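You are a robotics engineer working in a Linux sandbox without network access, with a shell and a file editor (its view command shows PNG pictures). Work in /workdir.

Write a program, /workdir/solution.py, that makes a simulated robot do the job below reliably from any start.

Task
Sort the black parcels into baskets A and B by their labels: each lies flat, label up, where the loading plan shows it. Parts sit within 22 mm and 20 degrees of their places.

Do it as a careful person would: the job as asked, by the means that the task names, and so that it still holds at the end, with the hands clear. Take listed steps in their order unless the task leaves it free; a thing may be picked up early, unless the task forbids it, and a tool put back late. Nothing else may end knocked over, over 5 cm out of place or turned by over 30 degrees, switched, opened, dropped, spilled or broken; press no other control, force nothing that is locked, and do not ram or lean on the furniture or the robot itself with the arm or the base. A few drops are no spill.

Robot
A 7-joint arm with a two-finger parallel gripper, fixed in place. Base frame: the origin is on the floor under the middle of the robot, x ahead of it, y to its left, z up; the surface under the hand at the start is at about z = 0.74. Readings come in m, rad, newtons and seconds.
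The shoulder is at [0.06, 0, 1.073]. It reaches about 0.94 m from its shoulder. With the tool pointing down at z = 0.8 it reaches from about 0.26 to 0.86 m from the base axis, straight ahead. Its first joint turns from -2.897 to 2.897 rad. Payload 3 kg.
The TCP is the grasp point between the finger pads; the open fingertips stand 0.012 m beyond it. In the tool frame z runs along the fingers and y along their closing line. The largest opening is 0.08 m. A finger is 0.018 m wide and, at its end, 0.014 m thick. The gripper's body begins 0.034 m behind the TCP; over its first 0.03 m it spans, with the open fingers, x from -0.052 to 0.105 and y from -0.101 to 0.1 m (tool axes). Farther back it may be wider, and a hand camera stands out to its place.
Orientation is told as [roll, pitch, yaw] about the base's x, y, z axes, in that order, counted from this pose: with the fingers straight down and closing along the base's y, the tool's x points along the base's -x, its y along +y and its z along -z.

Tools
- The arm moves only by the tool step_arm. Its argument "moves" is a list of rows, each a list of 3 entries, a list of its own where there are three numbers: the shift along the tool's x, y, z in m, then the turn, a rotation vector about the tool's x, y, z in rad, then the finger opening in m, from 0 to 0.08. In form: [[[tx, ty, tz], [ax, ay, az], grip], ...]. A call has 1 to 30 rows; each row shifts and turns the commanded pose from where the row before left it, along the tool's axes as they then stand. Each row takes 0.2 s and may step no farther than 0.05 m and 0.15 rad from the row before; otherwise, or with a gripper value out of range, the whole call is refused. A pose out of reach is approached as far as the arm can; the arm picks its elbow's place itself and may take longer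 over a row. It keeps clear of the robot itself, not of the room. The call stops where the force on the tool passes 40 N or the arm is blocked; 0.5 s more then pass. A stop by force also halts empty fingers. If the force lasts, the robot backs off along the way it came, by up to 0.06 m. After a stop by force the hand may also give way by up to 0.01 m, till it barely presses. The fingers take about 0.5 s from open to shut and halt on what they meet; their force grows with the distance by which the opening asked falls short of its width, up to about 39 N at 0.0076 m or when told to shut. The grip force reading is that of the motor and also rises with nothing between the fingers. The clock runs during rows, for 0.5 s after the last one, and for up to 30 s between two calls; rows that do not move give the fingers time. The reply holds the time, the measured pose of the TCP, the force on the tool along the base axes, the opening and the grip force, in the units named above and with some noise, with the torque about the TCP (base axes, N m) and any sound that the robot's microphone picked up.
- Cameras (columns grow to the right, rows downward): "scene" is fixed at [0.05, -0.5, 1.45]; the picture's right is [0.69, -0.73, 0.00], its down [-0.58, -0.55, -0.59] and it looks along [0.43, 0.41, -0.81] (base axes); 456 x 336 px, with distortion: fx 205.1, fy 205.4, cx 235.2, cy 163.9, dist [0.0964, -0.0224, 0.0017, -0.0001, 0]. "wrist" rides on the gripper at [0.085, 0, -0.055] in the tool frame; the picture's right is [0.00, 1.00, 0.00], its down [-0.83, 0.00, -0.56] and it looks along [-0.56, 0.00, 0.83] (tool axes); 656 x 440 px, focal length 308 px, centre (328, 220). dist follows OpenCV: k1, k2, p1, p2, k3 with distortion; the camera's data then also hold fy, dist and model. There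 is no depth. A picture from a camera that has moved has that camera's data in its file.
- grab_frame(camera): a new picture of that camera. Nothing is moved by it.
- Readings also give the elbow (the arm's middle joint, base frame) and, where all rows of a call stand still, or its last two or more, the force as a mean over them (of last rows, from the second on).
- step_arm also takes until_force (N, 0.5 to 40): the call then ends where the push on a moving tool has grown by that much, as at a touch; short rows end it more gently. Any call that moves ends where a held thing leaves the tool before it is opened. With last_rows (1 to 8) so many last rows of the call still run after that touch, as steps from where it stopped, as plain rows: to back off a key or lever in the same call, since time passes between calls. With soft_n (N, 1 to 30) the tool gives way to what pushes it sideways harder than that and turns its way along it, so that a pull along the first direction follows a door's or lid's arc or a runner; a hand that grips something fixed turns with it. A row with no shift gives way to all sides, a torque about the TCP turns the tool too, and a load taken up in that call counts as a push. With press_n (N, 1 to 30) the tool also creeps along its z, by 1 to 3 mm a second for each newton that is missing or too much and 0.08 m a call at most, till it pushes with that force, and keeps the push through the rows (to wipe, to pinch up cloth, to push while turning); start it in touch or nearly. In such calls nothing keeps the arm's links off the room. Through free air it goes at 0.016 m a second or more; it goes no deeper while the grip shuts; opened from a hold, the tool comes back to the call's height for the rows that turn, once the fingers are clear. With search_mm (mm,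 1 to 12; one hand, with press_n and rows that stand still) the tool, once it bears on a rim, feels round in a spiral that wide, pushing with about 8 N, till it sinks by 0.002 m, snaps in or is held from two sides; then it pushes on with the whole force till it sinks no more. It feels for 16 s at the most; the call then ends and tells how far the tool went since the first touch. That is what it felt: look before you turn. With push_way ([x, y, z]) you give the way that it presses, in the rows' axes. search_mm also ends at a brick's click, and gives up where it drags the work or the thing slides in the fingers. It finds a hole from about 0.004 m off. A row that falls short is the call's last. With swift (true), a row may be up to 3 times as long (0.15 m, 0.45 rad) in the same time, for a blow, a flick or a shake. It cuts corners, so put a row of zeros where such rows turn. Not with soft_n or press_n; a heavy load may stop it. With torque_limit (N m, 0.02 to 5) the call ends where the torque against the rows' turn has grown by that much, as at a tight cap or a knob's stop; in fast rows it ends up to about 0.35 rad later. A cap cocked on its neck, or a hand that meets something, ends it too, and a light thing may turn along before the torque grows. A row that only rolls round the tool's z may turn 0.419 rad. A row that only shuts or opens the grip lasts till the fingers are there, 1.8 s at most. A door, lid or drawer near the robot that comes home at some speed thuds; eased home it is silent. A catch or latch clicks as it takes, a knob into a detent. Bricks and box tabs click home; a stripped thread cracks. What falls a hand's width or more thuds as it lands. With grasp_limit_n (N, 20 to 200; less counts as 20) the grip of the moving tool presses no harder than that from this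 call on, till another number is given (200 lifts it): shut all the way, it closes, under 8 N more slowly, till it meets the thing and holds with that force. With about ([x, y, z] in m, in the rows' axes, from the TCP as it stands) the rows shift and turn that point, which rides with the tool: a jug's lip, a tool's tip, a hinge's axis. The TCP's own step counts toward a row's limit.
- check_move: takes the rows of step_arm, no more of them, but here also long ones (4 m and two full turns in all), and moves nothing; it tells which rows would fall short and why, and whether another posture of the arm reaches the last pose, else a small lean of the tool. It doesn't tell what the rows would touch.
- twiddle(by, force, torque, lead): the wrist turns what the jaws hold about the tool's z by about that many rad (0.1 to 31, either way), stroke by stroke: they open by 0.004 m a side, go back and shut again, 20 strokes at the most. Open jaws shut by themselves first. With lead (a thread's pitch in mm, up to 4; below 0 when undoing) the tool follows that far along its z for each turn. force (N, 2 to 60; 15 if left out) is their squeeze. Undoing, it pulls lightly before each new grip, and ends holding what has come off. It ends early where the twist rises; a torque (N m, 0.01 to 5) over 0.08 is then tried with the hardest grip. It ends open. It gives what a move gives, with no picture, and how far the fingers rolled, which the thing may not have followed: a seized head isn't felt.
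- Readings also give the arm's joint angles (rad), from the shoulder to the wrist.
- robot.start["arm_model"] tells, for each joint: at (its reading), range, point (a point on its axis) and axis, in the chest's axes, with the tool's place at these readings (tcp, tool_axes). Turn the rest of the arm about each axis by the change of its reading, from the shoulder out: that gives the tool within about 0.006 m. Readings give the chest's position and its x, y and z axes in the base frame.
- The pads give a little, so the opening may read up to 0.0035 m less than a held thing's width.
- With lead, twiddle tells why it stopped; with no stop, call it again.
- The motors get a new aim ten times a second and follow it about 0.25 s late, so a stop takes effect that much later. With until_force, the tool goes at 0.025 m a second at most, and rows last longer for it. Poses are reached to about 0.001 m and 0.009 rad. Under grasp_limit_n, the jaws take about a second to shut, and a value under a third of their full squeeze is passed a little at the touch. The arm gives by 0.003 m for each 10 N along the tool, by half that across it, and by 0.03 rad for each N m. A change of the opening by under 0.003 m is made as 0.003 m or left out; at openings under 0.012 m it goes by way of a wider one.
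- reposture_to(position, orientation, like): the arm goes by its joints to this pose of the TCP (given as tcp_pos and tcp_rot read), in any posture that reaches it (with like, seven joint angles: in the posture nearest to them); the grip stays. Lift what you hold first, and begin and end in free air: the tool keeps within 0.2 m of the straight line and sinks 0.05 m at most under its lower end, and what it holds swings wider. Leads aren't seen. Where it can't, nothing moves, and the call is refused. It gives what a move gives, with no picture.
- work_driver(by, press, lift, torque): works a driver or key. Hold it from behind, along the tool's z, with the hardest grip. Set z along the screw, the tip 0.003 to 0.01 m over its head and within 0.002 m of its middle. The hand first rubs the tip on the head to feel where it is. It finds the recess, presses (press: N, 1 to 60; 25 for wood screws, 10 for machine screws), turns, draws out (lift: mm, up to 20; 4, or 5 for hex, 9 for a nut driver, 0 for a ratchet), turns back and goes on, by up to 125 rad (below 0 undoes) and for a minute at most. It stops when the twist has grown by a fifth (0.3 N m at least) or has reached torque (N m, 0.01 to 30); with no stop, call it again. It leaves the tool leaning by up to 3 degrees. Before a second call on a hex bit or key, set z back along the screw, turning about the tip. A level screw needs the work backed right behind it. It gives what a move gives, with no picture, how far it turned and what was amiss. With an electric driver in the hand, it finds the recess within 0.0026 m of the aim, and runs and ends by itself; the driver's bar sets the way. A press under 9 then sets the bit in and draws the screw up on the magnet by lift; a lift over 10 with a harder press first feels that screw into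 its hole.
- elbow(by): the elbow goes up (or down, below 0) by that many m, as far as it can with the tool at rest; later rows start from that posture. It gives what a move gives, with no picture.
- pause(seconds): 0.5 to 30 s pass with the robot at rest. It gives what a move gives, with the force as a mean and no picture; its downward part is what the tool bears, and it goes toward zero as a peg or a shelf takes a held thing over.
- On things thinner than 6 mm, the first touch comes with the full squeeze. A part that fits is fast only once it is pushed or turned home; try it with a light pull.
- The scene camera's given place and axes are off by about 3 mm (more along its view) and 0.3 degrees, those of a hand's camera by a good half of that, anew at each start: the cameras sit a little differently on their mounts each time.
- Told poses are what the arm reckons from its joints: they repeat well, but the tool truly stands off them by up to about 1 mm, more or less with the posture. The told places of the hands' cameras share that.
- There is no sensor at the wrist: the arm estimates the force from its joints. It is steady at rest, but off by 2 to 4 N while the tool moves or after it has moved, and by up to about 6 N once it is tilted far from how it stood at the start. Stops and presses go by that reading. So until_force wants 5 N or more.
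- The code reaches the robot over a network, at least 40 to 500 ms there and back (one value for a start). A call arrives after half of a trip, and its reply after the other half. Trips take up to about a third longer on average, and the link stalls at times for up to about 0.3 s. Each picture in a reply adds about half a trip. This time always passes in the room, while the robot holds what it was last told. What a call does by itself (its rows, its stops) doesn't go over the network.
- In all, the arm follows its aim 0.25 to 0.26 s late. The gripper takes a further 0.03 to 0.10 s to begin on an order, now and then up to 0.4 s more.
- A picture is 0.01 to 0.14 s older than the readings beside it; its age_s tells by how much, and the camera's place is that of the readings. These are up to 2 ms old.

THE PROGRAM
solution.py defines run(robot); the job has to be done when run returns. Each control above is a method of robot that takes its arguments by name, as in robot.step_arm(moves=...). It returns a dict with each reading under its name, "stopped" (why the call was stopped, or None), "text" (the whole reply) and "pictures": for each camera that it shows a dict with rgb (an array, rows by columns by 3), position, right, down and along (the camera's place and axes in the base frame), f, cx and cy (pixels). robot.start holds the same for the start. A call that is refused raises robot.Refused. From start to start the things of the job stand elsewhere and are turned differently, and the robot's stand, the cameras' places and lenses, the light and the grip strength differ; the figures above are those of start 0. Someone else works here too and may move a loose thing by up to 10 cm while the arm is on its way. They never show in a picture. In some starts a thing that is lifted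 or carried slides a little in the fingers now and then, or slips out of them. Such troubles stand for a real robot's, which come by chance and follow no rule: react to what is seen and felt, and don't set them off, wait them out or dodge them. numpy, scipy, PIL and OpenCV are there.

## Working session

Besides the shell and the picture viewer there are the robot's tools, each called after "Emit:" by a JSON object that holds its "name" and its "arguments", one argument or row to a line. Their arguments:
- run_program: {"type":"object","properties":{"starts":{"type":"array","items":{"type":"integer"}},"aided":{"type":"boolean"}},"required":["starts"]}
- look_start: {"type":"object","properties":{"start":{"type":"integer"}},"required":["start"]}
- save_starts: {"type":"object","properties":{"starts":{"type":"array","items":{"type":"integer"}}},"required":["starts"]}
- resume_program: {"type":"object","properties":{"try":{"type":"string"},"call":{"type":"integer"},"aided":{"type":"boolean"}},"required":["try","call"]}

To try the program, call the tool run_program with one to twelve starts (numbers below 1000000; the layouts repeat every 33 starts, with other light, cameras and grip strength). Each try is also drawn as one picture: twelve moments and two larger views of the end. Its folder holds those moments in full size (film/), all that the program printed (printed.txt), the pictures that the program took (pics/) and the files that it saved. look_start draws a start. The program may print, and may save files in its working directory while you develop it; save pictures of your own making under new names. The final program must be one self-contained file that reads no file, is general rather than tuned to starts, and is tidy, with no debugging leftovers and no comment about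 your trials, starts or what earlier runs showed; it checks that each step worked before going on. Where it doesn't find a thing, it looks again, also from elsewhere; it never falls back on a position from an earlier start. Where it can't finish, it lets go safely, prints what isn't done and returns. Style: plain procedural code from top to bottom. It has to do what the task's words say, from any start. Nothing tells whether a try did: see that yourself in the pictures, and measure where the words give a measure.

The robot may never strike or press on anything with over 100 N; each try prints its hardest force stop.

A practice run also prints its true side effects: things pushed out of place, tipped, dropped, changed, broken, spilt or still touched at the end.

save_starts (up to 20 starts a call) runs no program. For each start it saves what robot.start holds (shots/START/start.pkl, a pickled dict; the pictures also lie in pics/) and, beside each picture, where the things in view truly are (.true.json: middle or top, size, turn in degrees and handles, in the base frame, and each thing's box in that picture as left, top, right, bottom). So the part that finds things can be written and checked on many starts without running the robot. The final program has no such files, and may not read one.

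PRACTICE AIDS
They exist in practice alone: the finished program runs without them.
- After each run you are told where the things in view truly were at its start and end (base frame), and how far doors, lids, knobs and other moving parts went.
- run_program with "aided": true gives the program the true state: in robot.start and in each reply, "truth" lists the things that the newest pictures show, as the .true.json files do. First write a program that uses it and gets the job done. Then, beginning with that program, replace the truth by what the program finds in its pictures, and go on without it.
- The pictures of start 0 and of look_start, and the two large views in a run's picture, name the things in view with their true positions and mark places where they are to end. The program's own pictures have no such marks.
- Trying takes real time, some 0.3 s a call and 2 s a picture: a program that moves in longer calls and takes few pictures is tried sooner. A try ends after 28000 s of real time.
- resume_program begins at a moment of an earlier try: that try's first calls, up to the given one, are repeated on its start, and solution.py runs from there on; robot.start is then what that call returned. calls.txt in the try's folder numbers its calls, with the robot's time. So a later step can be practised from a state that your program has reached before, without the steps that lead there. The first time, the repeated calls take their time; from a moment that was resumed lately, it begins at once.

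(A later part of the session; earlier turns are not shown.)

```bash
cd /workdir && cat src/30_read.py src/40_arm.py src/50_baskets.py
```

```text
# ---------------------------------------------------------------- reading

def glyph_shape(ink):
    """Stroke directions of one character over a coarse grid, whatever its place, size and slant."""
    m = cv2.moments(ink)
    if m["m00"] < 1 or m["mu02"] < 1:
        return np.zeros(4 * 6 * 5, np.float32)
    slant = np.clip(m["mu11"] / m["mu02"], -0.3, 0.1)
    tall = np.sqrt(m["mu02"] / m["m00"])
    wide = np.sqrt(max(m["mu20"] - 2 * slant * m["mu11"] + slant ** 2 * m["mu02"], 0) / m["m00"])
    sx, sy = max(wide, 0.4 * tall) / 6.5, tall / 8.5
    warp = np.array([[sx, slant * sy, 0], [0, sy, 0]])
    warp[:, 2] = np.array([m["m10"], m["m01"]]) / m["m00"] - warp[:, :2] @ [14.5, 17.5]
    image = cv2.warpAffine(ink, warp, (30, 36), flags=cv2.INTER_LINEAR | cv2.WARP_INVERSE_MAP)
    dy, dx = np.gradient(cv2.GaussianBlur(image, (0, 0), 1.0))
    strength, angle = np.hypot(dx, dy), np.arctan2(dy, dx)
    planes = np.dstack([strength * np.maximum(np.cos(2 * angle - k * np.pi / 2), 0) for k in range(4)])
    cells = cv2.resize(cv2.GaussianBlur(np.float32(planes), (0, 0), 1.8), (5, 6), interpolation=cv2.INTER_AREA)
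    shape = cells.ravel() ** 0.7
    return unit(shape - shape.mean())


def draw_alphabet():
    """Shapes of the letters and digits in several fonts, weights and slants."""
    alphabet = {}
    fonts = (cv2.FONT_HERSHEY_SIMPLEX, cv2.FONT_HERSHEY_COMPLEX, cv2.FONT_HERSHEY_SCRIPT_SIMPLEX)
    for char, font, weight, slant in product("AB123456789", fonts, (3, 6), (0, 0.15, 0.3)):
        if char.isdigit() or font == cv2.FONT_HERSHEY_SIMPLEX:
            ink = cv2.putText(np.zeros((80, 90), np.uint8), char, (15, 62), font, 2, 255, weight, cv2.LINE_AA)
            ink = cv2.warpAffine(np.float32(ink) / 255, np.float32([[1, -slant, 40 * slant], [0, 1, 0]]), (90, 80))
            alphabet.setdefault(char, []).append(glyph_shape(ink))
    return {char: np.array(shapes) for char, shapes in alphabet.items()}


ALPHABET = draw_alphabet()


def likeness(ink):
    shape = glyph_shape(ink)
    return {char: float((shapes @ shape).max()) for char, shapes in ALPHABET.items()}


def ink_of(paper):
    """How dark the strokes on a straightened piece of paper are, from 0 to 1."""
    blank = cv2.morphologyEx(cv2.GaussianBlur(paper, (0, 0), 1.0), cv2.MORPH_CLOSE, np.ones((15, 15)))
    ink = (1 - paper / np.maximum(blank, 1))[4:-4, 5:-5]
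    return np.float32(np.clip(ink / max(np.percentile(ink, 97), 0.12) - 0.25, 0, 0.75) / 0.75)


def score_codes(image, quad, codes):
    """How well each code of a letter and a digit fits the label whose top left corner is quad[0]."""
    ink = ink_of(straightened(image, quad, 100, 56))
    rows, columns = np.indices(ink.shape)
    cuts = [columns + slant * (rows - 24) - x for slant in (0, 0.1, 0.2) for x in range(38, 58, 2)]
    cut = min(cuts, key=lambda c: (ink * np.exp(-c ** 2 / 12)).sum() + 0.02 * abs(c[24, 47]))
    letter, digit = likeness(ink * (cut < 0)), likeness(ink * (cut >= 0))
    return np.array([(letter[code[0]] + digit[code[1]]) / 2 for code in codes])


def edge_quality(view, quad):
    """How much of a quad's edge is a sharp step from plain paper to something darker, mostly black."""
    sides = np.roll(quad, -1, 0) - quad
    points = (quad + np.linspace(0.06, 0.94, 12)[:, None, None] * sides).reshape(-1, 2)
    normals = np.tile(unit(sides)[:, ::-1] * [1, -1], (12, 1))
    if sample(view.hidden, points + 2 * normals, 1).any():
        return 0.0
    shift, paper, frame = falling_edges(view.grey, points, normals, 2.0)
    if np.mean(frame < 0.55 * paper) < 0.5:
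        return 0.0
    plain = np.clip(1.3 - 4 * np.abs(sample(view.grey, points - 3.5 * normals) / np.median(paper) - 1), 0, 1)
    return np.mean(np.clip(1.2 - np.abs(shift) / 2, 0, 1) * (frame < 0.9 * paper) * (0.3 + 0.7 * plain))


def find_labels(view, codes):
    """The legible labels in a view: for each code its corners from the top left on, clockwise."""
    quads = []
    white = np.where(view.hue < 0.1, cv2.GaussianBlur(view.grey, (0, 0), 0.6), 0)
    for level, thread in product(np.percentile(white, 99.5) * np.arange(0.25, 0.95, 0.07), (1, 3)):
        mask = cv2.morphologyEx(np.uint8(white > level), cv2.MORPH_OPEN, np.ones((thread, thread)))
        outlines, tree = cv2.findContours(mask, cv2.RETR_CCOMP, cv2.CHAIN_APPROX_SIMPLE)
        for outline, links in zip(outlines, tree[0] if outlines else ()):
            quad = fit_quad(view.grey, outline) if links[3] < 0 and 300 < cv2.contourArea(outline) < 45000 else None
            if quad is not None:
                quads.append((edge_quality(view, quad), quad))
    labels, taken = {}, []
    for quality, quad in sorted(quads, key=lambda entry: -entry[0]):
        if quality < 0.7 or any(cv2.pointPolygonTest(np.float32(other), quad.mean(0), False) > 0 for other in taken):
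            continue
        scores = np.array([score_codes(view.grey, np.roll(quad, -k, 0), codes) for k in range(4)])
        turn, index = np.unravel_index(scores.argmax(), scores.shape)
        second, best = np.sort(scores.ravel())[-2:]
        DEBUG.append((quality,codes[index],best,best-second,quad))  # DEV
        if best > 0.66:
            taken.append(quad)
        if best > max(0.66, second + 0.02, labels.get(codes[index], (0,))[0]):
            labels[codes[index]] = best, np.roll(quad, -turn, 0)
    return {code: quad for code, (_, quad) in labels.items()}

DEBUG=[]  # DEV

# ---------------------------------------------------------------- moving the arm
# A pose is [x, y, z, yaw, tilt]. At tilt 0 the fingers point down and close across
# direction(yaw), with the camera behind them. A positive tilt raises the camera.

def tool_axes(pose):
    sine, cosine = np.sin(np.radians(pose[4])), np.cos(np.radians(pose[4]))
    return turned(pose[3]) @ np.array([[cosine, 0, sine], [0, 1, 0], [-sine, 0, cosine]]) @ TOOL_DOWN


def make_pose(point, yaw, tilt=0.0):
    """A pose whose yaw is counted the way round that the last joint can follow."""
    middle = heading(point) + 45
    return np.array([*point, middle + wrap(yaw - middle), tilt])


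def shifted(pose, shift):
    return pose + np.r_[shift, 0, 0]


def raised(pose, z):
    return shifted(pose, (z - pose[2]) * UP)


def backed_off(pose, distance):
    return shifted(pose, -distance * tool_axes(pose)[:, 2])


def between(start, goal, step, turn):
    """Evenly spaced poses after start, up to and including goal."""
    count = max(np.linalg.norm(goal[:3] - start[:3]) / step, np.linalg.norm(goal[3:] - start[3:]) / turn)
    return np.linspace(start, goal, max(int(np.ceil(count)), 1) + 1)[1:]


def wrist_of(job, pose):
    """Where the wrist joint lies when it is as near to the shoulder as it can be."""
    forward = tool_axes(pose)[:, 2]
    hub = pose[:3] - 0.207 * forward
    inward = job.shoulder - hub
    return hub + 0.088 * unit(inward - (inward @ forward) * forward)


def in_reach(job, pose, spare=0.0):
    """A quick test of the arm's length and of the last joint's range."""
    stretch = np.linalg.norm(wrist_of(job, pose) - job.shoulder)
    return 0.27 + spare < stretch < 0.70 - spare and abs(pose[3] - heading(pose) - 38) < 160 - 400 * spare


def note_reading(job, reading):
    job.reading = reading
    job.axes = Rotation.from_euler("xyz", reading["tcp_rot"]).as_matrix() @ TOOL_DOWN
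    yaw = heading(job.axes[:, 1]) - 90
    tilt = np.degrees(np.arctan2(job.axes[2, 0], -job.axes[2, 2]))
    job.pose = make_pose(reading["tcp_pos"], yaw, tilt)


def rows_through(job, poses, largest_turn=0.14):
    rows, point, axes = [], job.pose[:3], job.axes
    for pose in poses:
        turn = Rotation.from_matrix(axes.T @ tool_axes(pose)).as_rotvec()
        parts = int(np.linalg.norm(turn) / largest_turn) + 1
        for _ in range(parts):
            rows.append([(axes.T @ (pose[:3] - point) / parts).tolist(), (turn / parts).tolist(), job.opening])
            axes = axes @ Rotation.from_rotvec(turn / parts).as_matrix()
        point = pose[:3]
    return rows


def arm_can_follow(job, path):
    """Asks the robot whether it would get through these poses from where it stands."""
    poses = [pose for start, goal in zip([job.pose, *path], path) for pose in between(start, goal, 1.0, 50)]
    try:
        reply = job.robot.check_move(moves=rows_through(job, poses, 1.0))
    except job.robot.Refused:
        return False
    return "row " not in str(reply.get("would fall short", ""))


def move(job, path, step=0.04, **limits):
    """Goes through the poses in straight lines, resting at each. Tells whether it arrived."""
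    poses = []
    for start, goal in zip([job.pose, *path], path):
        poses += [*between(start, goal, step, 7), goal]
    rows = rows_through(job, poses)
    for first in range(0, len(rows), 30):
        note_reading(job, job.robot.step_arm(moves=rows[first:first + 30], **limits))
        if job.reading["stopped"]:
            return False
    return np.linalg.norm(job.pose[:3] - path[-1][:3]) < 0.005


def feel_towards(job, pose):
    """Goes slowly towards the pose until something is touched. Tells how far was left to go."""
    move(job, [pose], step=0.005, until_force=6)
    return np.linalg.norm(job.pose[:3] - pose[:3])


def set_fingers(job, opening):
    job.opening = float(np.clip(opening, 0, WIDEST))
    still = [[0, 0, 0], [0, 0, 0], job.opening]
    note_reading(job, job.robot.step_arm(moves=[still], grasp_limit_n=GRIP_FORCE))


# ---------------------------------------------------------------- the baskets

def from_basket(job, points):
    """Base frame points for points given as u, v and height."""
    return np.asarray(points) @ turned(job.basket[2]).T + at_height(job.basket, 0)


def to_basket(job, points):
    return (np.asarray(points) - at_height(job.basket, 0)) @ turned(job.basket[2])


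def basket_ring(job, side, half, z, step=0.006):
    outline = rounded_outline(half, BASKET_CORNER, step)[0] + [side * BASKET_PITCH / 2, 0]
    return from_basket(job, at_height(outline, z))


def in_basket(job, point):
    return bool((np.abs(to_basket(job, point)[:2]) < RIM_HALF + [BASKET_PITCH / 2, 0]).all())


def ground_at(job, point):
    return BASKET_FLOOR if in_basket(job, point) else TABLE


def basket_green(view):
    return np.uint8(view.hue > 0.26)


def draw_rim():
    """Points and outward normals of the rims' outer edge, less the handles and where the baskets meet."""
    points, normals = rounded_outline(RIM_HALF, BASKET_CORNER, 0.005)
    keep = (normals[:, 0] > -0.5) & (np.abs(points[:, 0]) > 0.058)
    points, normals = points[keep] + [BASKET_PITCH / 2, 0], normals[keep]
    return at_height(np.vstack([points, -points]), RIM_EDGE), at_height(np.vstack([normals, -normals]), 0)


RIM, RIM_NORMALS = draw_rim()


def rim_pixels(view, basket, points):
    return project(view, points @ turned(basket[2]).T + at_height(basket, 0))


def rim_edges(view, basket, reach):
    """The rim points found near where they should show, with their pixels and normals, and how many should."""
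    pixels = rim_pixels(view, basket, RIM)
    normals = unit(rim_pixels(view, basket, RIM + 0.001 * np.cross(UP, RIM_NORMALS)) - pixels)[:, ::-1] * [-1, 1]
    camera = (view.position - at_height(basket, 0)) @ turned(basket[2])
    shown = ((RIM - camera) * RIM_NORMALS).sum(1) > 0
    for offset in (-6, 0, 6):
        shown &= sample(view.blocked, pixels + offset * normals, 1) == 0
    shift, inside, outside = falling_edges(view.green, pixels, normals, reach)
    found = shown & (inside > 0.22 * sample(view.bright, pixels - 3 * normals)) & (outside < 0.6 * inside)
    return RIM[found], (pixels + shift[:, None] * normals)[found], normals[found], shown.sum()


def fit_rim(views, basket, reaches, calibrate=False):
    """Fits the baskets' x, y and yaw to the views. Also gives the camera's fix and the share of rim that agrees."""
    def fix_of(guess):
        return guess[3:] if calibrate else np.zeros(6)

    def misses(guess):
        return [((rim_pixels(corrected(view, fix_of(guess)), guess, points) - pixels) * normals).sum(1)
                for view, (points, pixels, normals, _) in zip(views, edges)]

    start = np.r_[basket, np.zeros(6 * calibrate)]
    spread = np.array([0.02, 0.02, 5, *[0.0015] * 3, *[0.003] * 3])[:len(start)]
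    guess = start
    for reach in reaches:
        edges = [rim_edges(corrected(view, fix_of(guess)), guess, reach) for view in views]
        guess = least_squares(lambda x: np.concatenate([*misses(x), 2 * (x - start) / spread]), guess,
                              x_scale=spread, loss="soft_l1", f_scale=reach / 3).x
    agreeing = np.sum(np.abs(np.concatenate(misses(guess))) < 2.0)
    return guess[:3], fix_of(guess), agreeing / max(sum(shown for *_, shown in edges), 20)


def outline_baskets(view):
    """The baskets' rough x, y and yaw from the green in a view, and whether all of them was seen."""
    green = cv2.morphologyEx(basket_green(view), cv2.MORPH_CLOSE, np.ones((3, 3)))
    outlines = [outline for outline in outlines_of(green, 5) if cv2.contourArea(outline) > 3000]
    if not outlines:
        return None, False
    points = on_level(view, np.vstack(outlines), RIM_EDGE)
    middle, size, yaw = cv2.minAreaRect(np.float32(points[:, :2]))
    right = heading(middle) - 90
    basket = np.r_[middle, right + wrap(yaw + 90 * (size[1] > size[0]) - right, 180)]
    return basket, bool(np.abs(np.sort(size) / 2 - [RIM_HALF[1], RIM_HALF[0] + BASKET_PITCH / 2]).max() < 0.015)


def tag_score(job, view, side):
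    """How much more the tag on a basket's far wall looks like an A than like a B."""
    corners = [[-0.08, MOUTH_HALF[1], BASKET_TOP], [0.08, MOUTH_HALF[1], BASKET_TOP],
               [0.08, FLOOR_HALF[1], BASKET_FLOOR], [-0.08, FLOOR_HALF[1], BASKET_FLOOR]]
    quad = project(view, from_basket(job, np.array(corners) + [side * BASKET_PITCH / 2, 0, 0]))
    tags = outlines_of(straightened(basket_green(view) | view.blocked, quad, 200, 108) == 0, 11)
    if not tags:
        return 0.0
    x, y, width, height = cv2.boundingRect(tags[0])
    paper = straightened(view.grey, quad, 200, 108)[y:y + height, x:x + width]
    scores = likeness(ink_of(paper[2:-2, width // 6:-width // 6]))
    return scores["A"] - scores["B"]
```

```bash
cd /workdir && cat src/55_plan.py src/60_parcels.py
```

```text
# ---------------------------------------------------------------- the plan

def label_axes(corners):
    """A label's reading direction, its upward direction and its normal as columns, and its size."""
    along = (corners[1] + corners[2] - corners[0] - corners[3]) / 2
    across = (corners[0] + corners[1] - corners[2] - corners[3]) / 2
    normal = unit(np.cross(along, across))
    axes = np.column_stack([unit(along), np.cross(normal, unit(along)), normal])
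    return axes, np.linalg.norm([along, across], axis=1)


def pale_green(view):
    return np.uint8((view.hue > 0.07) & (view.hue < 0.21) & (view.bright > 0.6 * np.median(view.bright)))


def locate_board(views):
    """A point of the plan amid its cells and the axes of its board, from two views, or None."""
    labels = []
    for view in views:
        view.hidden = np.ones_like(view.hidden)
        for outline in outlines_of(pale_green(view), 3)[:2]:
            cv2.fillConvexPoly(view.hidden, cv2.convexHull(outline), 0)
        view.hidden |= view.blocked
        labels.append(find_labels(view, ALL_CODES))
    cells = [triangulate(views, [labels[0][code], labels[1][code]]) for code in labels[0] if code in labels[1]]
    points = np.array([corners for corners, miss in cells if miss < 0.003]).reshape(-1, 3)
    if len(points) < 16:
        return None
    normal = np.linalg.svd(points - points.mean(0))[2][2]
    normal *= np.sign(normal[2])
    right = unit(np.cross(UP, normal))
    return points.mean(0), np.column_stack([right, np.cross(normal, right), normal])


def read_cell(grey, outline):
    """The code in one cell of the straightened plan, or None."""
    inner = cv2.erode(cv2.fillConvexPoly(np.zeros(grey.shape, np.uint8), outline, 1), np.ones((5, 5))) > 0
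    papers = outlines_of(inner & (grey > 0.7 * np.percentile(grey[inner], 90)), 1)
    x, y, width, height = cv2.boundingRect(papers[0])
    scores = score_codes(grey, np.array([[0, 0], [1, 0], [1, 1], [0, 1]]) * [width, height] + [x, y], ALL_CODES)
    second, best = np.sort(scores)[-2:]
    return ALL_CODES[scores.argmax()] if best > max(0.75, second + 0.02) else None


def read_board(view, origin, axes):
    """The places that the plan shows, by code, and the board's corners. None unless the view shows it whole."""
    dot, canvas = 0.0007, np.array([1000, 700])
    frame = np.array([[-1, 1], [1, 1], [1, -1], [-1, -1]]) * canvas * dot / 2
    quad = project(view, origin + frame @ axes[:, :2].T)
    grey, green, pale, shown = (straightened(image, quad, *canvas)
                                for image in (view.grey, view.green, pale_green(view), 1 - view.blocked))
    panels = sorted((np.array(cv2.boundingRect(outline)) for outline in outlines_of(pale, 5)[:2]), key=lambda r: r[0])
    if len(panels) < 2 or np.abs(panels[0][1:] - panels[1][1:]).max() * dot > 0.005:
        return None
    scale = BASKET_PITCH / (panels[1][0] - panels[0][0])
    places = {}
    for side, (x, y, width, height) in zip((-1, 1), panels):
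        panel = np.s_[y:y + height, x:x + width]
        if shown[panel].mean() < 0.97 or abs(height / width / (FLOOR_HALF[1] / FLOOR_HALF[0]) - 1) > 0.1:
            return None
        for outline in outlines_of(green[panel] < 0.5 * np.median(green[panel]), 15):
            middle, size, _ = cv2.minAreaRect(outline)
            spot = (np.array(middle) + 0.5 - [width / 2, height / 2]) * [scale, -scale]
            if min(size) * scale > 0.025 and (np.abs(spot) < FLOOR_HALF - 0.01).all():
                size = np.sort(size)[::-1] * np.sqrt(cv2.contourArea(outline) / np.prod(size)) * scale
                places[read_cell(grey[panel], outline) or len(places)] = Record(
                    side=side, spot=spot, size=np.r_[size + 0.002, USUAL_HEIGHT], label=None, sightings=[], precision=0)
    if not places or not set(places) <= set(ALL_CODES):
        return None
    left, top = (panels[0][:2] - canvas / 2) * [dot, -dot] + [-0.02, 0.06]
    right = (panels[1][0] + panels[1][2] - canvas[0] / 2) * dot + 0.02
    return places, origin + box_corners([left, (TABLE - origin[2]) / axes[2, 1]], [right, top]) @ axes[:, :2].T


# ---------------------------------------------------------------- seeing parcels
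# A parcel's axes are its length, its width and the way its label faces. Its code is
# None until the label has been read.

def corners_of(parcel, margin=0.0):
    return parcel.centre + box_corners(-parcel.size / 2 - margin, parcel.size / 2 + margin) @ parcel.axes.T


def half_height(parcel):
    return np.abs(parcel.axes[2]) @ parcel.size / 2


def label_up(parcel):
    return parcel.axes[2, 2] > 0.7


def lies_on_ground(job, parcel):
    foot = parcel.centre[2] - half_height(parcel)
    return np.abs(parcel.axes[2]).max() > 0.999 and abs(foot - ground_at(job, parcel.centre)) < 0.002


def forget(job, parcels):
    job.parcels = [parcel for parcel in job.parcels if not any(parcel is other for other in parcels)]


def hide_fixtures(job, view):
    view.hidden = view.blocked | silhouette(view, job.board)
    walls, mouths = np.zeros_like(view.hidden), np.zeros_like(view.hidden)
    for side in (-1, 1):
        rings = [basket_ring(job, side, RIM_HALF + 0.003, z) for z in (RIM_EDGE - 0.005, BASKET_TOP)]
        walls |= silhouette(view, np.vstack([*rings, basket_ring(job, side, FLOOR_HALF + 0.005, TABLE)]))
        mouths |= silhouette(view, basket_ring(job, side, MOUTH_HALF, BASKET_TOP))
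    view.hidden |= walls & ~mouths


def fit_label(view, quad, size, centre, axes):
    """The centre and axes of a label of known size, from one view and a first guess."""
    outline = np.array([[-1, 1], [1, 1], [1, -1], [-1, -1]]) * size / 2
    noise = 0.3 + 0.008 * np.linalg.norm(quad[2] - quad[0])

    def pose_of(change):
        return centre + change[:3], Rotation.from_rotvec(change[3:]).as_matrix() @ axes

    def misses(change):
        middle, frame = pose_of(change)
        return np.r_[(project(view, middle + outline @ frame[:, :2].T) - quad).ravel() / noise, change[3:] / 0.15]

    return pose_of(least_squares(misses, np.zeros(6), x_scale=[0.003] * 3 + [0.1] * 3).x)


def measure_label(job, place, view, quad):
    """Learns a label's size and its parcel's height from the two sightings that differ most."""
    for earlier, seen in place.sightings:
        corners, miss = triangulate([earlier, view], [seen, quad])
        axes, size = label_axes(corners)
        middle = corners.mean(0)
        parallax = np.linalg.norm(np.cross(unit(earlier.position - middle), unit(view.position - middle)))
        precision = parallax / np.linalg.norm([earlier.position - middle, view.position - middle])
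        height = middle[2] + 0.001 - ground_at(job, middle)
        plausible = 0.017 < height < place.size[1] and axes[2, 2] > 0.94
        if miss < 0.0015 and parallax > 0.2 and precision > place.precision and plausible:
            place.label, place.precision, place.size[2] = size, precision, height
    place.sightings = [*place.sightings[-3:], (view, quad)]


def note_label(job, view, code, quad):
    place = job.places[code]
    corners = on_level(view, quad, TABLE + place.size[2])
    axes, size = label_axes(corners)
    skew = np.linalg.norm(corners[0] + corners[2] - corners[1] - corners[3])
    if place.label is None and not (skew < 0.004 and np.all((size < place.size[:2]) & (size > place.size[:2] / 2))):
        return
    measure_label(job, place, view, quad)
    place.label = size if place.label is None else place.label
    middle, axes = fit_label(view, quad, place.label, corners.mean(0), axes)
    top = ground_at(job, middle) + place.size[2] - 0.001
    slack = 0.005 + 0.03 * np.linalg.norm(middle - view.position)
    if axes[2, 2] > 0.96 and middle[2] < top + slack:
        corners = on_level(view, quad, top)
        middle, axes = corners.mean(0), label_axes(corners)[0]
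    parcel = Record(code=code, centre=middle - axes[:, 2] * (place.size[2] / 2 - 0.001), axes=axes,
                    size=place.size.copy(), view=view)
    if label_up(parcel):
        forget(job, [other for other in job.parcels if other.code == code
                     or np.linalg.norm(other.centre - parcel.centre) < (0.017 if other.code else 0.027)])
        job.parcels.append(parcel)


def dark_mask(view):
    return (view.bright < 0.56 * np.median(view.bright[view.hue < 0.07])) & (view.hue < 0.15)


def note_view(job, view):
    """Updates the parcels whose labels show and forgets those whose places are seen to be empty."""
    hide_fixtures(job, view)
    for code, quad in find_labels(view, list(job.places)).items():
        note_label(job, view, code, quad)
    dark = dark_mask(view)
    for parcel in list(job.parcels):
        shown = not sample(view.hidden, project(view, corners_of(parcel)), 1).any()
        if shown and parcel.view is not view and dark[silhouette(view, corners_of(parcel)) > 0].mean() < 0.1:
            forget(job, [parcel])


COMPASS = np.array([direction(yaw)[:2] for yaw in range(0, 360, 15)])


def dark_patches(job, view, ignored=None):
    """Black patches that no known parcel explains, with how far each reaches in every direction."""
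    covered = view.hidden.copy()
    for parcel in job.parcels:
        if parcel is not ignored:
            covered |= silhouette(view, corners_of(parcel, 0.003))
    near_cover = cv2.dilate(covered, np.ones((7, 7)), borderValue=1)
    patches = []
    for outline in outlines_of(cv2.morphologyEx(np.uint8(dark_mask(view) & (covered == 0)), cv2.MORPH_CLOSE,
                                                np.ones((3, 3))), 4):
        ground = on_level(view, cv2.convexHull(outline)[:, 0], TABLE + USUAL_HEIGHT / 2)
        middle, sides, _ = cv2.minAreaRect(np.float32(ground[:, :2]))
        if min(sides) > 0.018 and max(sides) > 0.04:
            reach = outline @ COMPASS.T
            patches.append(Record(view=view, outline=outline, middle=at_height(middle, TABLE), breadth=min(sides),
                                  length=max(sides), reach=reach.max(0) + 0.5,
                                  whole=not sample(near_cover, outline, 1).any(),
                                  free=sample(near_cover, outline[reach.argmax(0)], 1) == 0))
    return patches


def fit_box(job, patches, middle, yaw, extents):
    """The x, y, yaw and extents of an upright box whose outlines are the patches, and the misfit in metres."""
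    rounding, shrinkage = 0.003, 0.0008
    ground = ground_at(job, middle)

    def misses(box):
        corners = box_corners(rounding - box[3:] / 2, box[3:] / 2 - rounding) @ turned(box[2]).T
        centre = at_height(box, ground + box[5] / 2)
        found = []
        for patch in patches:
            dot = (centre - patch.view.position) @ patch.view.axes[2] / patch.view.focus[0]
            short = (patch.reach - (project(patch.view, centre + corners) @ COMPASS.T).max(0)) * dot - rounding + shrinkage
            found.append(short * np.where(short > 0, 1, patch.free * (0.7 if patch.whole else 0.3)))
        return np.concatenate([*found, (box[3:] - extents) * 1.5])

    fit = least_squares(misses, np.r_[middle[:2], yaw, extents], x_scale=[1, 1, 2000, 1, 1, 1],
                        loss="soft_l1", f_scale=0.001, max_nfev=25)
    return fit.x, np.sqrt(2 * fit.cost / (len(patches) * len(COMPASS)))


def brightness_of(views, parcel, facing):
    """How light the middle of one of a parcel's broad faces is in the views that show it."""
    points = parcel.centre + (grid([-0.25, 0, 0.25], [-0.25, 0.25], [facing / 2]) * parcel.size) @ parcel.axes.T
    levels = [sample(view.bright, project(view, points)).mean() / np.median(view.bright) for view in views
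              if unit(view.position - parcel.centre) @ parcel.axes[:, 2] * facing > 0.2]
    return np.mean(levels) if levels else 0.6


def unread_codes(job):
    return [code for code in job.places if all(parcel.code != code for parcel in job.parcels)]


def note_dark_parcels(job, views):
    """Adds the parcels that show no label, from their outlines in two or more views."""
    patches = [patch for view in views for patch in dark_patches(job, view) if patch.length < 0.15]
    for seed in sorted(patches, key=lambda patch: (not patch.whole, -patch.breadth)):
        group = [patch for patch in patches if level_distance(patch.middle, seed.middle) < 0.035]
        known = any(level_distance(parcel.centre, seed.middle) < 0.025 for parcel in job.parcels)
        if known or len({id(patch.view) for patch in group}) < 2 or len(job.parcels) >= len(job.places):
            continue
        size = np.mean([job.places[code].size for code in unread_codes(job)], 0)
        ground = on_level(seed.view, seed.outline, TABLE + size[2])
        yaw = cv2.minAreaRect(np.float32(ground[:, :2]))[2]
        fits = [(*fit_box(job, group, seed.middle, yaw, size[list(order)]), order) for order in permutations(range(3))]
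        box, misfit, order = min(fits, key=lambda fit: fit[1])
        axes = turned(box[2])[:, np.argsort(order)]
        axes[:, 2] *= -1
        axes[:, 1] = np.cross(axes[:, 2], axes[:, 0])
        parcel = Record(code=None, centre=at_height(box, ground_at(job, seed.middle) + box[5] / 2), axes=axes,
                        size=box[3:][np.argsort(order)], view=seed.view)
        shown = [patch.view for patch in group]
        if brightness_of(shown, parcel, -1) > max(brightness_of(shown, parcel, 1), 0.85 * (order[2] == 2)):
            parcel.axes = axes * [1, -1, -1]
        print('blob',box.round(4),round(misfit,4),order,len(group),[round(brightness_of(shown, parcel, k),2) for k in (1,-1)])  # DEV
        if misfit < 0.003 and np.abs(parcel.size - size).max() < 0.015:
            job.parcels.append(parcel)


def refit_dark_parcel(job, view, parcel):
    """Corrects the place and yaw of a parcel by its outline in a view. Tells whether that was found."""
    patches = [patch for patch in dark_patches(job, view, parcel) if level_distance(patch.middle, parcel.centre) < 0.03]
    if not patches:
        return False
    order = np.argsort(np.abs(parcel.axes[2]))
    yaw = heading(parcel.axes[:, order[0]])
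    box, misfit = fit_box(job, patches[:1], parcel.centre, yaw, parcel.size[order])
    print('refit',((box[:2]-parcel.centre[:2])*1e3).round(1),round(box[2]-yaw,1),((box[3:]-parcel.size[order])*1e3).round(1),round(misfit,4))  # DEV
    if misfit < 0.003:
        parcel.centre, parcel.axes = at_height(box, parcel.centre[2]), turned(box[2] - yaw) @ parcel.axes
    return misfit < 0.003


def note_clutter(job, views):
    """Keeps the hand away from dark things on the table that are too large to be parcels."""
    cells = from_basket(job, grid(np.arange(-0.75, 0.75, 0.012), np.arange(-0.2, 0.45, 0.012), [TABLE + 0.02]))
    dark, light = np.zeros((2, len(cells)), bool)
    for view in views:
        large, unsure = np.zeros_like(view.hidden), np.uint8(dark_mask(view))
        for patch in dark_patches(job, view):
            hull = cv2.convexHull(patch.outline)
            cv2.fillConvexPoly(unsure, hull, 1)
            if patch.breadth > 0.09:
                cv2.fillConvexPoly(large, hull, 1)
        dark |= sample(large, project(view, cells)) > 0
        light |= sample(cv2.dilate(unsure, np.ones((5, 5))) | view.hidden, project(view, cells), 1) == 0
    feet = cells[dark & ~light]
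    job.clutter = np.vstack([job.clutter, *(at_height(feet, z) for z in np.linspace(TABLE, CLUTTER_TOP, 7))])
```

```bash
cd /workdir && cat src/65_room.py src/68_look.py
```

```text
# ---------------------------------------------------------------- keeping clear
# Obstacles are clouds of points. The hand is a set of boxes along the tool's axes.

def parcel_points(parcel):
    return parcel.centre + box_surface(parcel.size / 2, 0.007) @ parcel.axes.T


def obstacles(job, ignored=None):
    clouds = [job.clutter, *(parcel_points(parcel) for parcel in job.parcels if parcel is not ignored)]
    for side in (-1, 1):
        for share in np.linspace(0, 1, 11):
            half = FLOOR_HALF + share * (MOUTH_HALF - FLOOR_HALF)
            clouds.append(basket_ring(job, side, half, BASKET_FLOOR + share * (BASKET_TOP - BASKET_FLOOR), 0.008))
        clouds += [basket_ring(job, side, RIM_HALF + 0.001, z, 0.008) for z in (RIM_EDGE - 0.003, BASKET_TOP)]
    if len(job.board):
        left, right = np.linspace(*job.board[:2], 20), np.linspace(*job.board[2:], 20)
        behind = 0.04 * direction(heading(job.board[1] - job.board[0]))
        clouds.append(np.linspace(left, right, 28).reshape(-1, 3))
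        for edge in (left, right, left + behind, right + behind):
            clouds.append(np.linspace(edge, at_height(edge, TABLE), 16).reshape(-1, 3))
    return np.vstack(clouds)


def hand_boxes(opening):
    """Lower and upper corners of the fingers, the hand's body, the camera and the flange."""
    boxes = [[[-0.026, -0.101, -0.05], [0.026, 0.101, -0.034]], [[-0.033, -0.101, -0.11], [0.033, 0.101, -0.05]],
             [[-0.052, -0.03, -0.11], [0.0, 0.03, -0.041]], [[0.0, -0.022, -0.11], [0.097, 0.022, -0.047]],
             [[0.09, -0.022, -0.11], [0.11, 0.022, -0.062]], [[-0.055, -0.055, -0.3], [0.055, 0.055, -0.11]]]
    for side, (low, high, thick) in product((-1, 1), FINGER_PARTS):
        inner, outer = sorted([side * opening / 2, side * (opening / 2 + thick)])
        boxes.append([[-FINGER_HALF, inner, low], [FINGER_HALF, outer, high]])
    return np.array(boxes)


def gap_to(points, origin, axes, boxes):
    """How far the points stay outside the boxes, up to 0.03."""
    local = (points - origin) @ axes
    local = local[((local > boxes.min((0, 1)) - 0.03) & (local < boxes.max((0, 1)) + 0.03)).all(1)]
    outside = np.abs(local[:, None] - boxes.mean(1)) - (boxes[:, 1] - boxes[:, 0]) / 2
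    return outside.max(2).min(initial=0.03)


def parcel_clearance(points, parcel):
    return gap_to(points, parcel.centre, parcel.axes, np.array([[-parcel.size / 2, parcel.size / 2]]))


def clearance(job, points, pose, opening):
    """How far the hand and the wrist stay from the obstacles and the table, or -1 out of reach."""
    if not in_reach(job, pose):
        return -1.0
    axes, boxes = tool_axes(pose), hand_boxes(opening)
    lowest = pose[2] + (boxes * axes[2]).min(1).sum(1).min()
    tall = points[points[:, 2] > BASKET_TOP + 0.01]
    wrist = np.linalg.norm(tall - wrist_of(job, pose), axis=1).min(initial=1.0) - 0.085
    return min(gap_to(points, pose[:3], axes, boxes), wrist, 4 * (lowest - TABLE))


def nearby(points, centre, radius):
    return points[level_distance(points, centre) < radius]


def carried(parcel, start, goal):
    """The parcel as it lies after riding with the hand from one pose to another."""
    turn = tool_axes(goal) @ tool_axes(start).T
    return changed(parcel, centre=goal[:3] + turn @ (parcel.centre - start[:3]), axes=turn @ parcel.axes)


def route(job, goal):
    """The lowest clear way to the pose, as poses to pass: up, across and down. None if there is none."""
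    points, start = obstacles(job), job.pose

    def room(pose):
        hand = clearance(job, points, pose, job.reading["opening"])
        if job.held is None:
            return hand
        load = carried(job.held.parcel, job.held.pose, pose)
        return min(hand, parcel_clearance(points, load) - 0.01, load.centre[2] - half_height(load) - TABLE - 0.01)

    def clear(first, last, margin):
        return all(room(pose) >= margin for pose in between(first, last, 0.02, 10))

    detours = [[], [make_pose(from_basket(job, [0, -0.05, 0]), (start[3] + goal[3]) / 2)]]
    for detour, z in product(detours, TABLE + np.array([0, 0.07, 0.10, 0.13, 0.16, 0.21, 0.27, 0.33, 0.39])):
        path = [raised(pose, max(pose[2], z)) for pose in (start, *detour, goal)]
        if (all(clear(first, last, 0.011) for first, last in zip(path, path[1:])) and room(path[0]) >= 0.011
                and clear(start, path[0], min(room(start), 0.008) - 0.004)
                and clear(path[-1], goal, max(min(room(goal), 0.008) - 0.002, -0.009))
                and arm_can_follow(job, [*path, goal])):
            return [*path, goal]
    return None


def follow(job, path, step=0.04):
    if not move(job, path, step):
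        raise Mishap(f"a move ended early ({job.reading['stopped']})")


def travel(job, goal):
    path = route(job, goal)
    if path is None:
        raise Mishap("the hand has no clear way")
    follow(job, path)


# ---------------------------------------------------------------- looking about

def take_view(job):
    view = corrected(make_view(job.robot.grab_frame(camera="wrist")["pictures"]["wrist"]), job.camera_fix)
    gap = job.reading["opening"] / 2
    finger = np.vstack([box_corners([-0.012, gap - 0.002, -0.012], [0.012, gap + 0.018, 0.014]),
                        box_corners([-0.016, gap - 0.002, -0.035], [0.016, gap + 0.034, -0.028])])
    for side in (-1, 1):
        view.blocked |= silhouette(view, job.pose[:3] + finger * [1, side, 1] @ job.axes.T)
    return view


def view_from(job, target, yaw, tilt, distance):
    """Takes a picture of the target from about this hand attitude and distance, as the arm and the room allow."""
    points = obstacles(job)
    changes = product((0, 25, -25, 50, -50, 90, -90, 135, -135, 180), range(0, 60, 7), (0, 0.05))
    for turn, lean, farther in sorted(changes, key=lambda change: abs(change[0]) + 1.2 * change[1] + 400 * change[2]):
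        axes = tool_axes(make_pose(target, yaw + turn, tilt - lean))
        pose = make_pose(target - axes @ (CAMERA_ON_TOOL + (distance + farther) * SIGHT_LINE), yaw + turn, tilt - lean)
        roomy = tilt - lean > -35 and clearance(job, points, pose, WIDEST) > 0.02 and in_reach(job, pose, 0.025)
        path = route(job, pose) if roomy else None
        if path is not None:
            follow(job, path)
            return take_view(job)
    raise Mishap("there is no place to look from")


def move_baskets(job, basket):
    """Takes a new place of the baskets over, with what lies in them."""
    for parcel in job.parcels:
        if in_basket(job, parcel.centre):
            parcel.centre = turned(basket[2]) @ to_basket(job, parcel.centre) + at_height(basket, 0)
            parcel.axes = turned(basket[2] - job.basket[2]) @ parcel.axes
    job.basket = basket


def look_down_on_baskets(job, target):
    """Looks for the baskets near the target, then to both sides. Gives a view that shows them whole."""
    for swing in (0, 35, -35, 70, -70, 105, -105):
        aim = turned(swing) @ at_height(target, RIM_EDGE)
        for _ in range(3):
            aim = at_height(np.clip(np.linalg.norm(aim[:2]), 0.42, 0.62) * direction(heading(aim)), RIM_EDGE)
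            view = view_from(job, aim, heading(aim), 32, 0.38)
            basket, whole = outline_baskets(view)
            if basket is None:
                break
            basket, _, agreement = fit_rim([view], basket, (15, 6, 3))
            if whole and agreement > 0.35:
                move_baskets(job, basket)
                return view
            aim = at_height(basket, RIM_EDGE)
    raise Mishap("the baskets were not found")


def find_baskets(job):
    """Finds the baskets and which is which, and by their rim how the camera sits on its mount."""
    scene = make_view(job.robot.start["pictures"]["scene"])
    cells = grid(np.arange(-1, 1, 0.01), np.arange(-1, 1, 0.01), [RIM_EDGE])
    green = cells[sample(basket_green(scene), project(scene, cells)) > 0]
    target = np.median(green, 0) if len(green) > 100 else job.pose[:3]
    job.basket = np.r_[target[:2], heading(target) - 90]
    views = [look_down_on_baskets(job, target)]
    for u, turn, tilt, distance in ((0.1, -80, 15, 0.24), (0, 0, 30, 0.33), (-0.1, 80, 15, 0.24)):
        views.append(view_from(job, from_basket(job, [u, 0, RIM_EDGE]), job.basket[2] + 90 + turn, tilt, distance))
    job.basket, job.camera_fix, agreement = fit_rim(views, job.basket, (8, 4, 3), calibrate=True)
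    if agreement < 0.6:
        raise Mishap("the baskets could not be measured")
    right, both, left = (corrected(view, job.camera_fix) for view in views[1:])
    a_on_left = sum(tag_score(job, view, side) * -side for view, side in ((left, -1), (both, -1), (both, 1), (right, 1)))
    job.sides = dict(zip("AB", (-1, 1) if a_on_left > -0.3 else (1, -1)))
    print('basket', job.basket.round(4), (job.camera_fix*1e3).round(1), round(agreement,2), 'tags', round(a_on_left,2))  # DEV


def read_plan(job):
    ahead = job.basket[2] + 90
    target = from_basket(job, [0, 0.29, TABLE + 0.12])
    for shift in (0, 0, 0.15, -0.15, 0.3, -0.3):
        aim = target + shift * direction(job.basket[2])
        views = [view_from(job, aim, ahead + turn, -18, 0.39) for turn in (14, -14)]
        board = locate_board(views)
        if board is not None:
            target = board[0]
            for plan in filter(None, (read_board(view, *board) for view in views)):
                job.places, job.board = plan
                for code, place in job.places.items():
                    place.u, place.v = place.spot + [job.sides[code[0]] * BASKET_PITCH / 2, 0]
                return
    raise Mishap("the plan could not be read")


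def look_at(job, target, yaw, tilt, distance):
    view = view_from(job, target, yaw, tilt, distance)
    note_view(job, view)
    return view


def note_all(job, views):
    """Adds the parcels without a label in sight, in place of earlier guesses that the views cover."""
    def shown(parcel):
        return sum(not sample(view.hidden, project(view, corners_of(parcel)), 1).any() for view in views)

    forget(job, [parcel for parcel in job.parcels
                 if shown(parcel) > 1 and not any(parcel.view is view for view in views)])
    note_dark_parcels(job, views)


def survey_table(job):
    """Looks over the table on both sides of the baskets."""
    for side in (-1, 1):
        views = [look_at(job, from_basket(job, [side * u, v, TABLE + 0.02]), job.basket[2] + 90 - side * turn, tilt, 0.32)
                 for u, v, turn, tilt in ((0.4, 0.18, 15, 10), (0.38, 0.2, -15, 0), (0.4, -0.02, -25, 10), (0.4, -0.04, 25, 30))]
        note_all(job, views)
        note_clutter(job, views)


def inspect(job, point, distance=0.28):
    """Takes a fresh look at what lies round a point, from three sides."""
    target = at_height(point, TABLE + 0.02)
    turns = (75, 0, -75) if job.pose[3] > heading(target) else (-75, 0, 75)
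    note_all(job, [look_at(job, target, heading(target) + turn, 12, distance) for turn in turns])


def look_into_basket(job, side, yaw):
    view = view_from(job, from_basket(job, [side * BASKET_PITCH / 2, 0, BASKET_FLOOR]), yaw, 22, 0.3)
    basket, _, agreement = fit_rim([view], job.basket, (12, 5, 3))
    if agreement > 0.6:
        move_baskets(job, basket)
    else:
        view = look_down_on_baskets(job, job.basket)
    note_view(job, view)


def search(job):
    """Looks wherever a parcel that is not accounted for may be, until all are."""
    spots = [(0.12, 0), (-0.12, 0), (-0.38, -0.05), (-0.38, 0.2), (0.38, 0.2), (0.38, -0.05), (0.55, 0.1),
             (0, 0.2), (-0.58, 0.2), (-0.58, -0.08)]
    points = from_basket(job, at_height(np.array(spots), TABLE))
    for point in [*job.lost[-1:], *sorted(points, key=lambda point: level_distance(point, job.pose[:3]))]:
        if len(job.parcels) < len(job.places):
            inspect(job, point)
    job.lost = []
```

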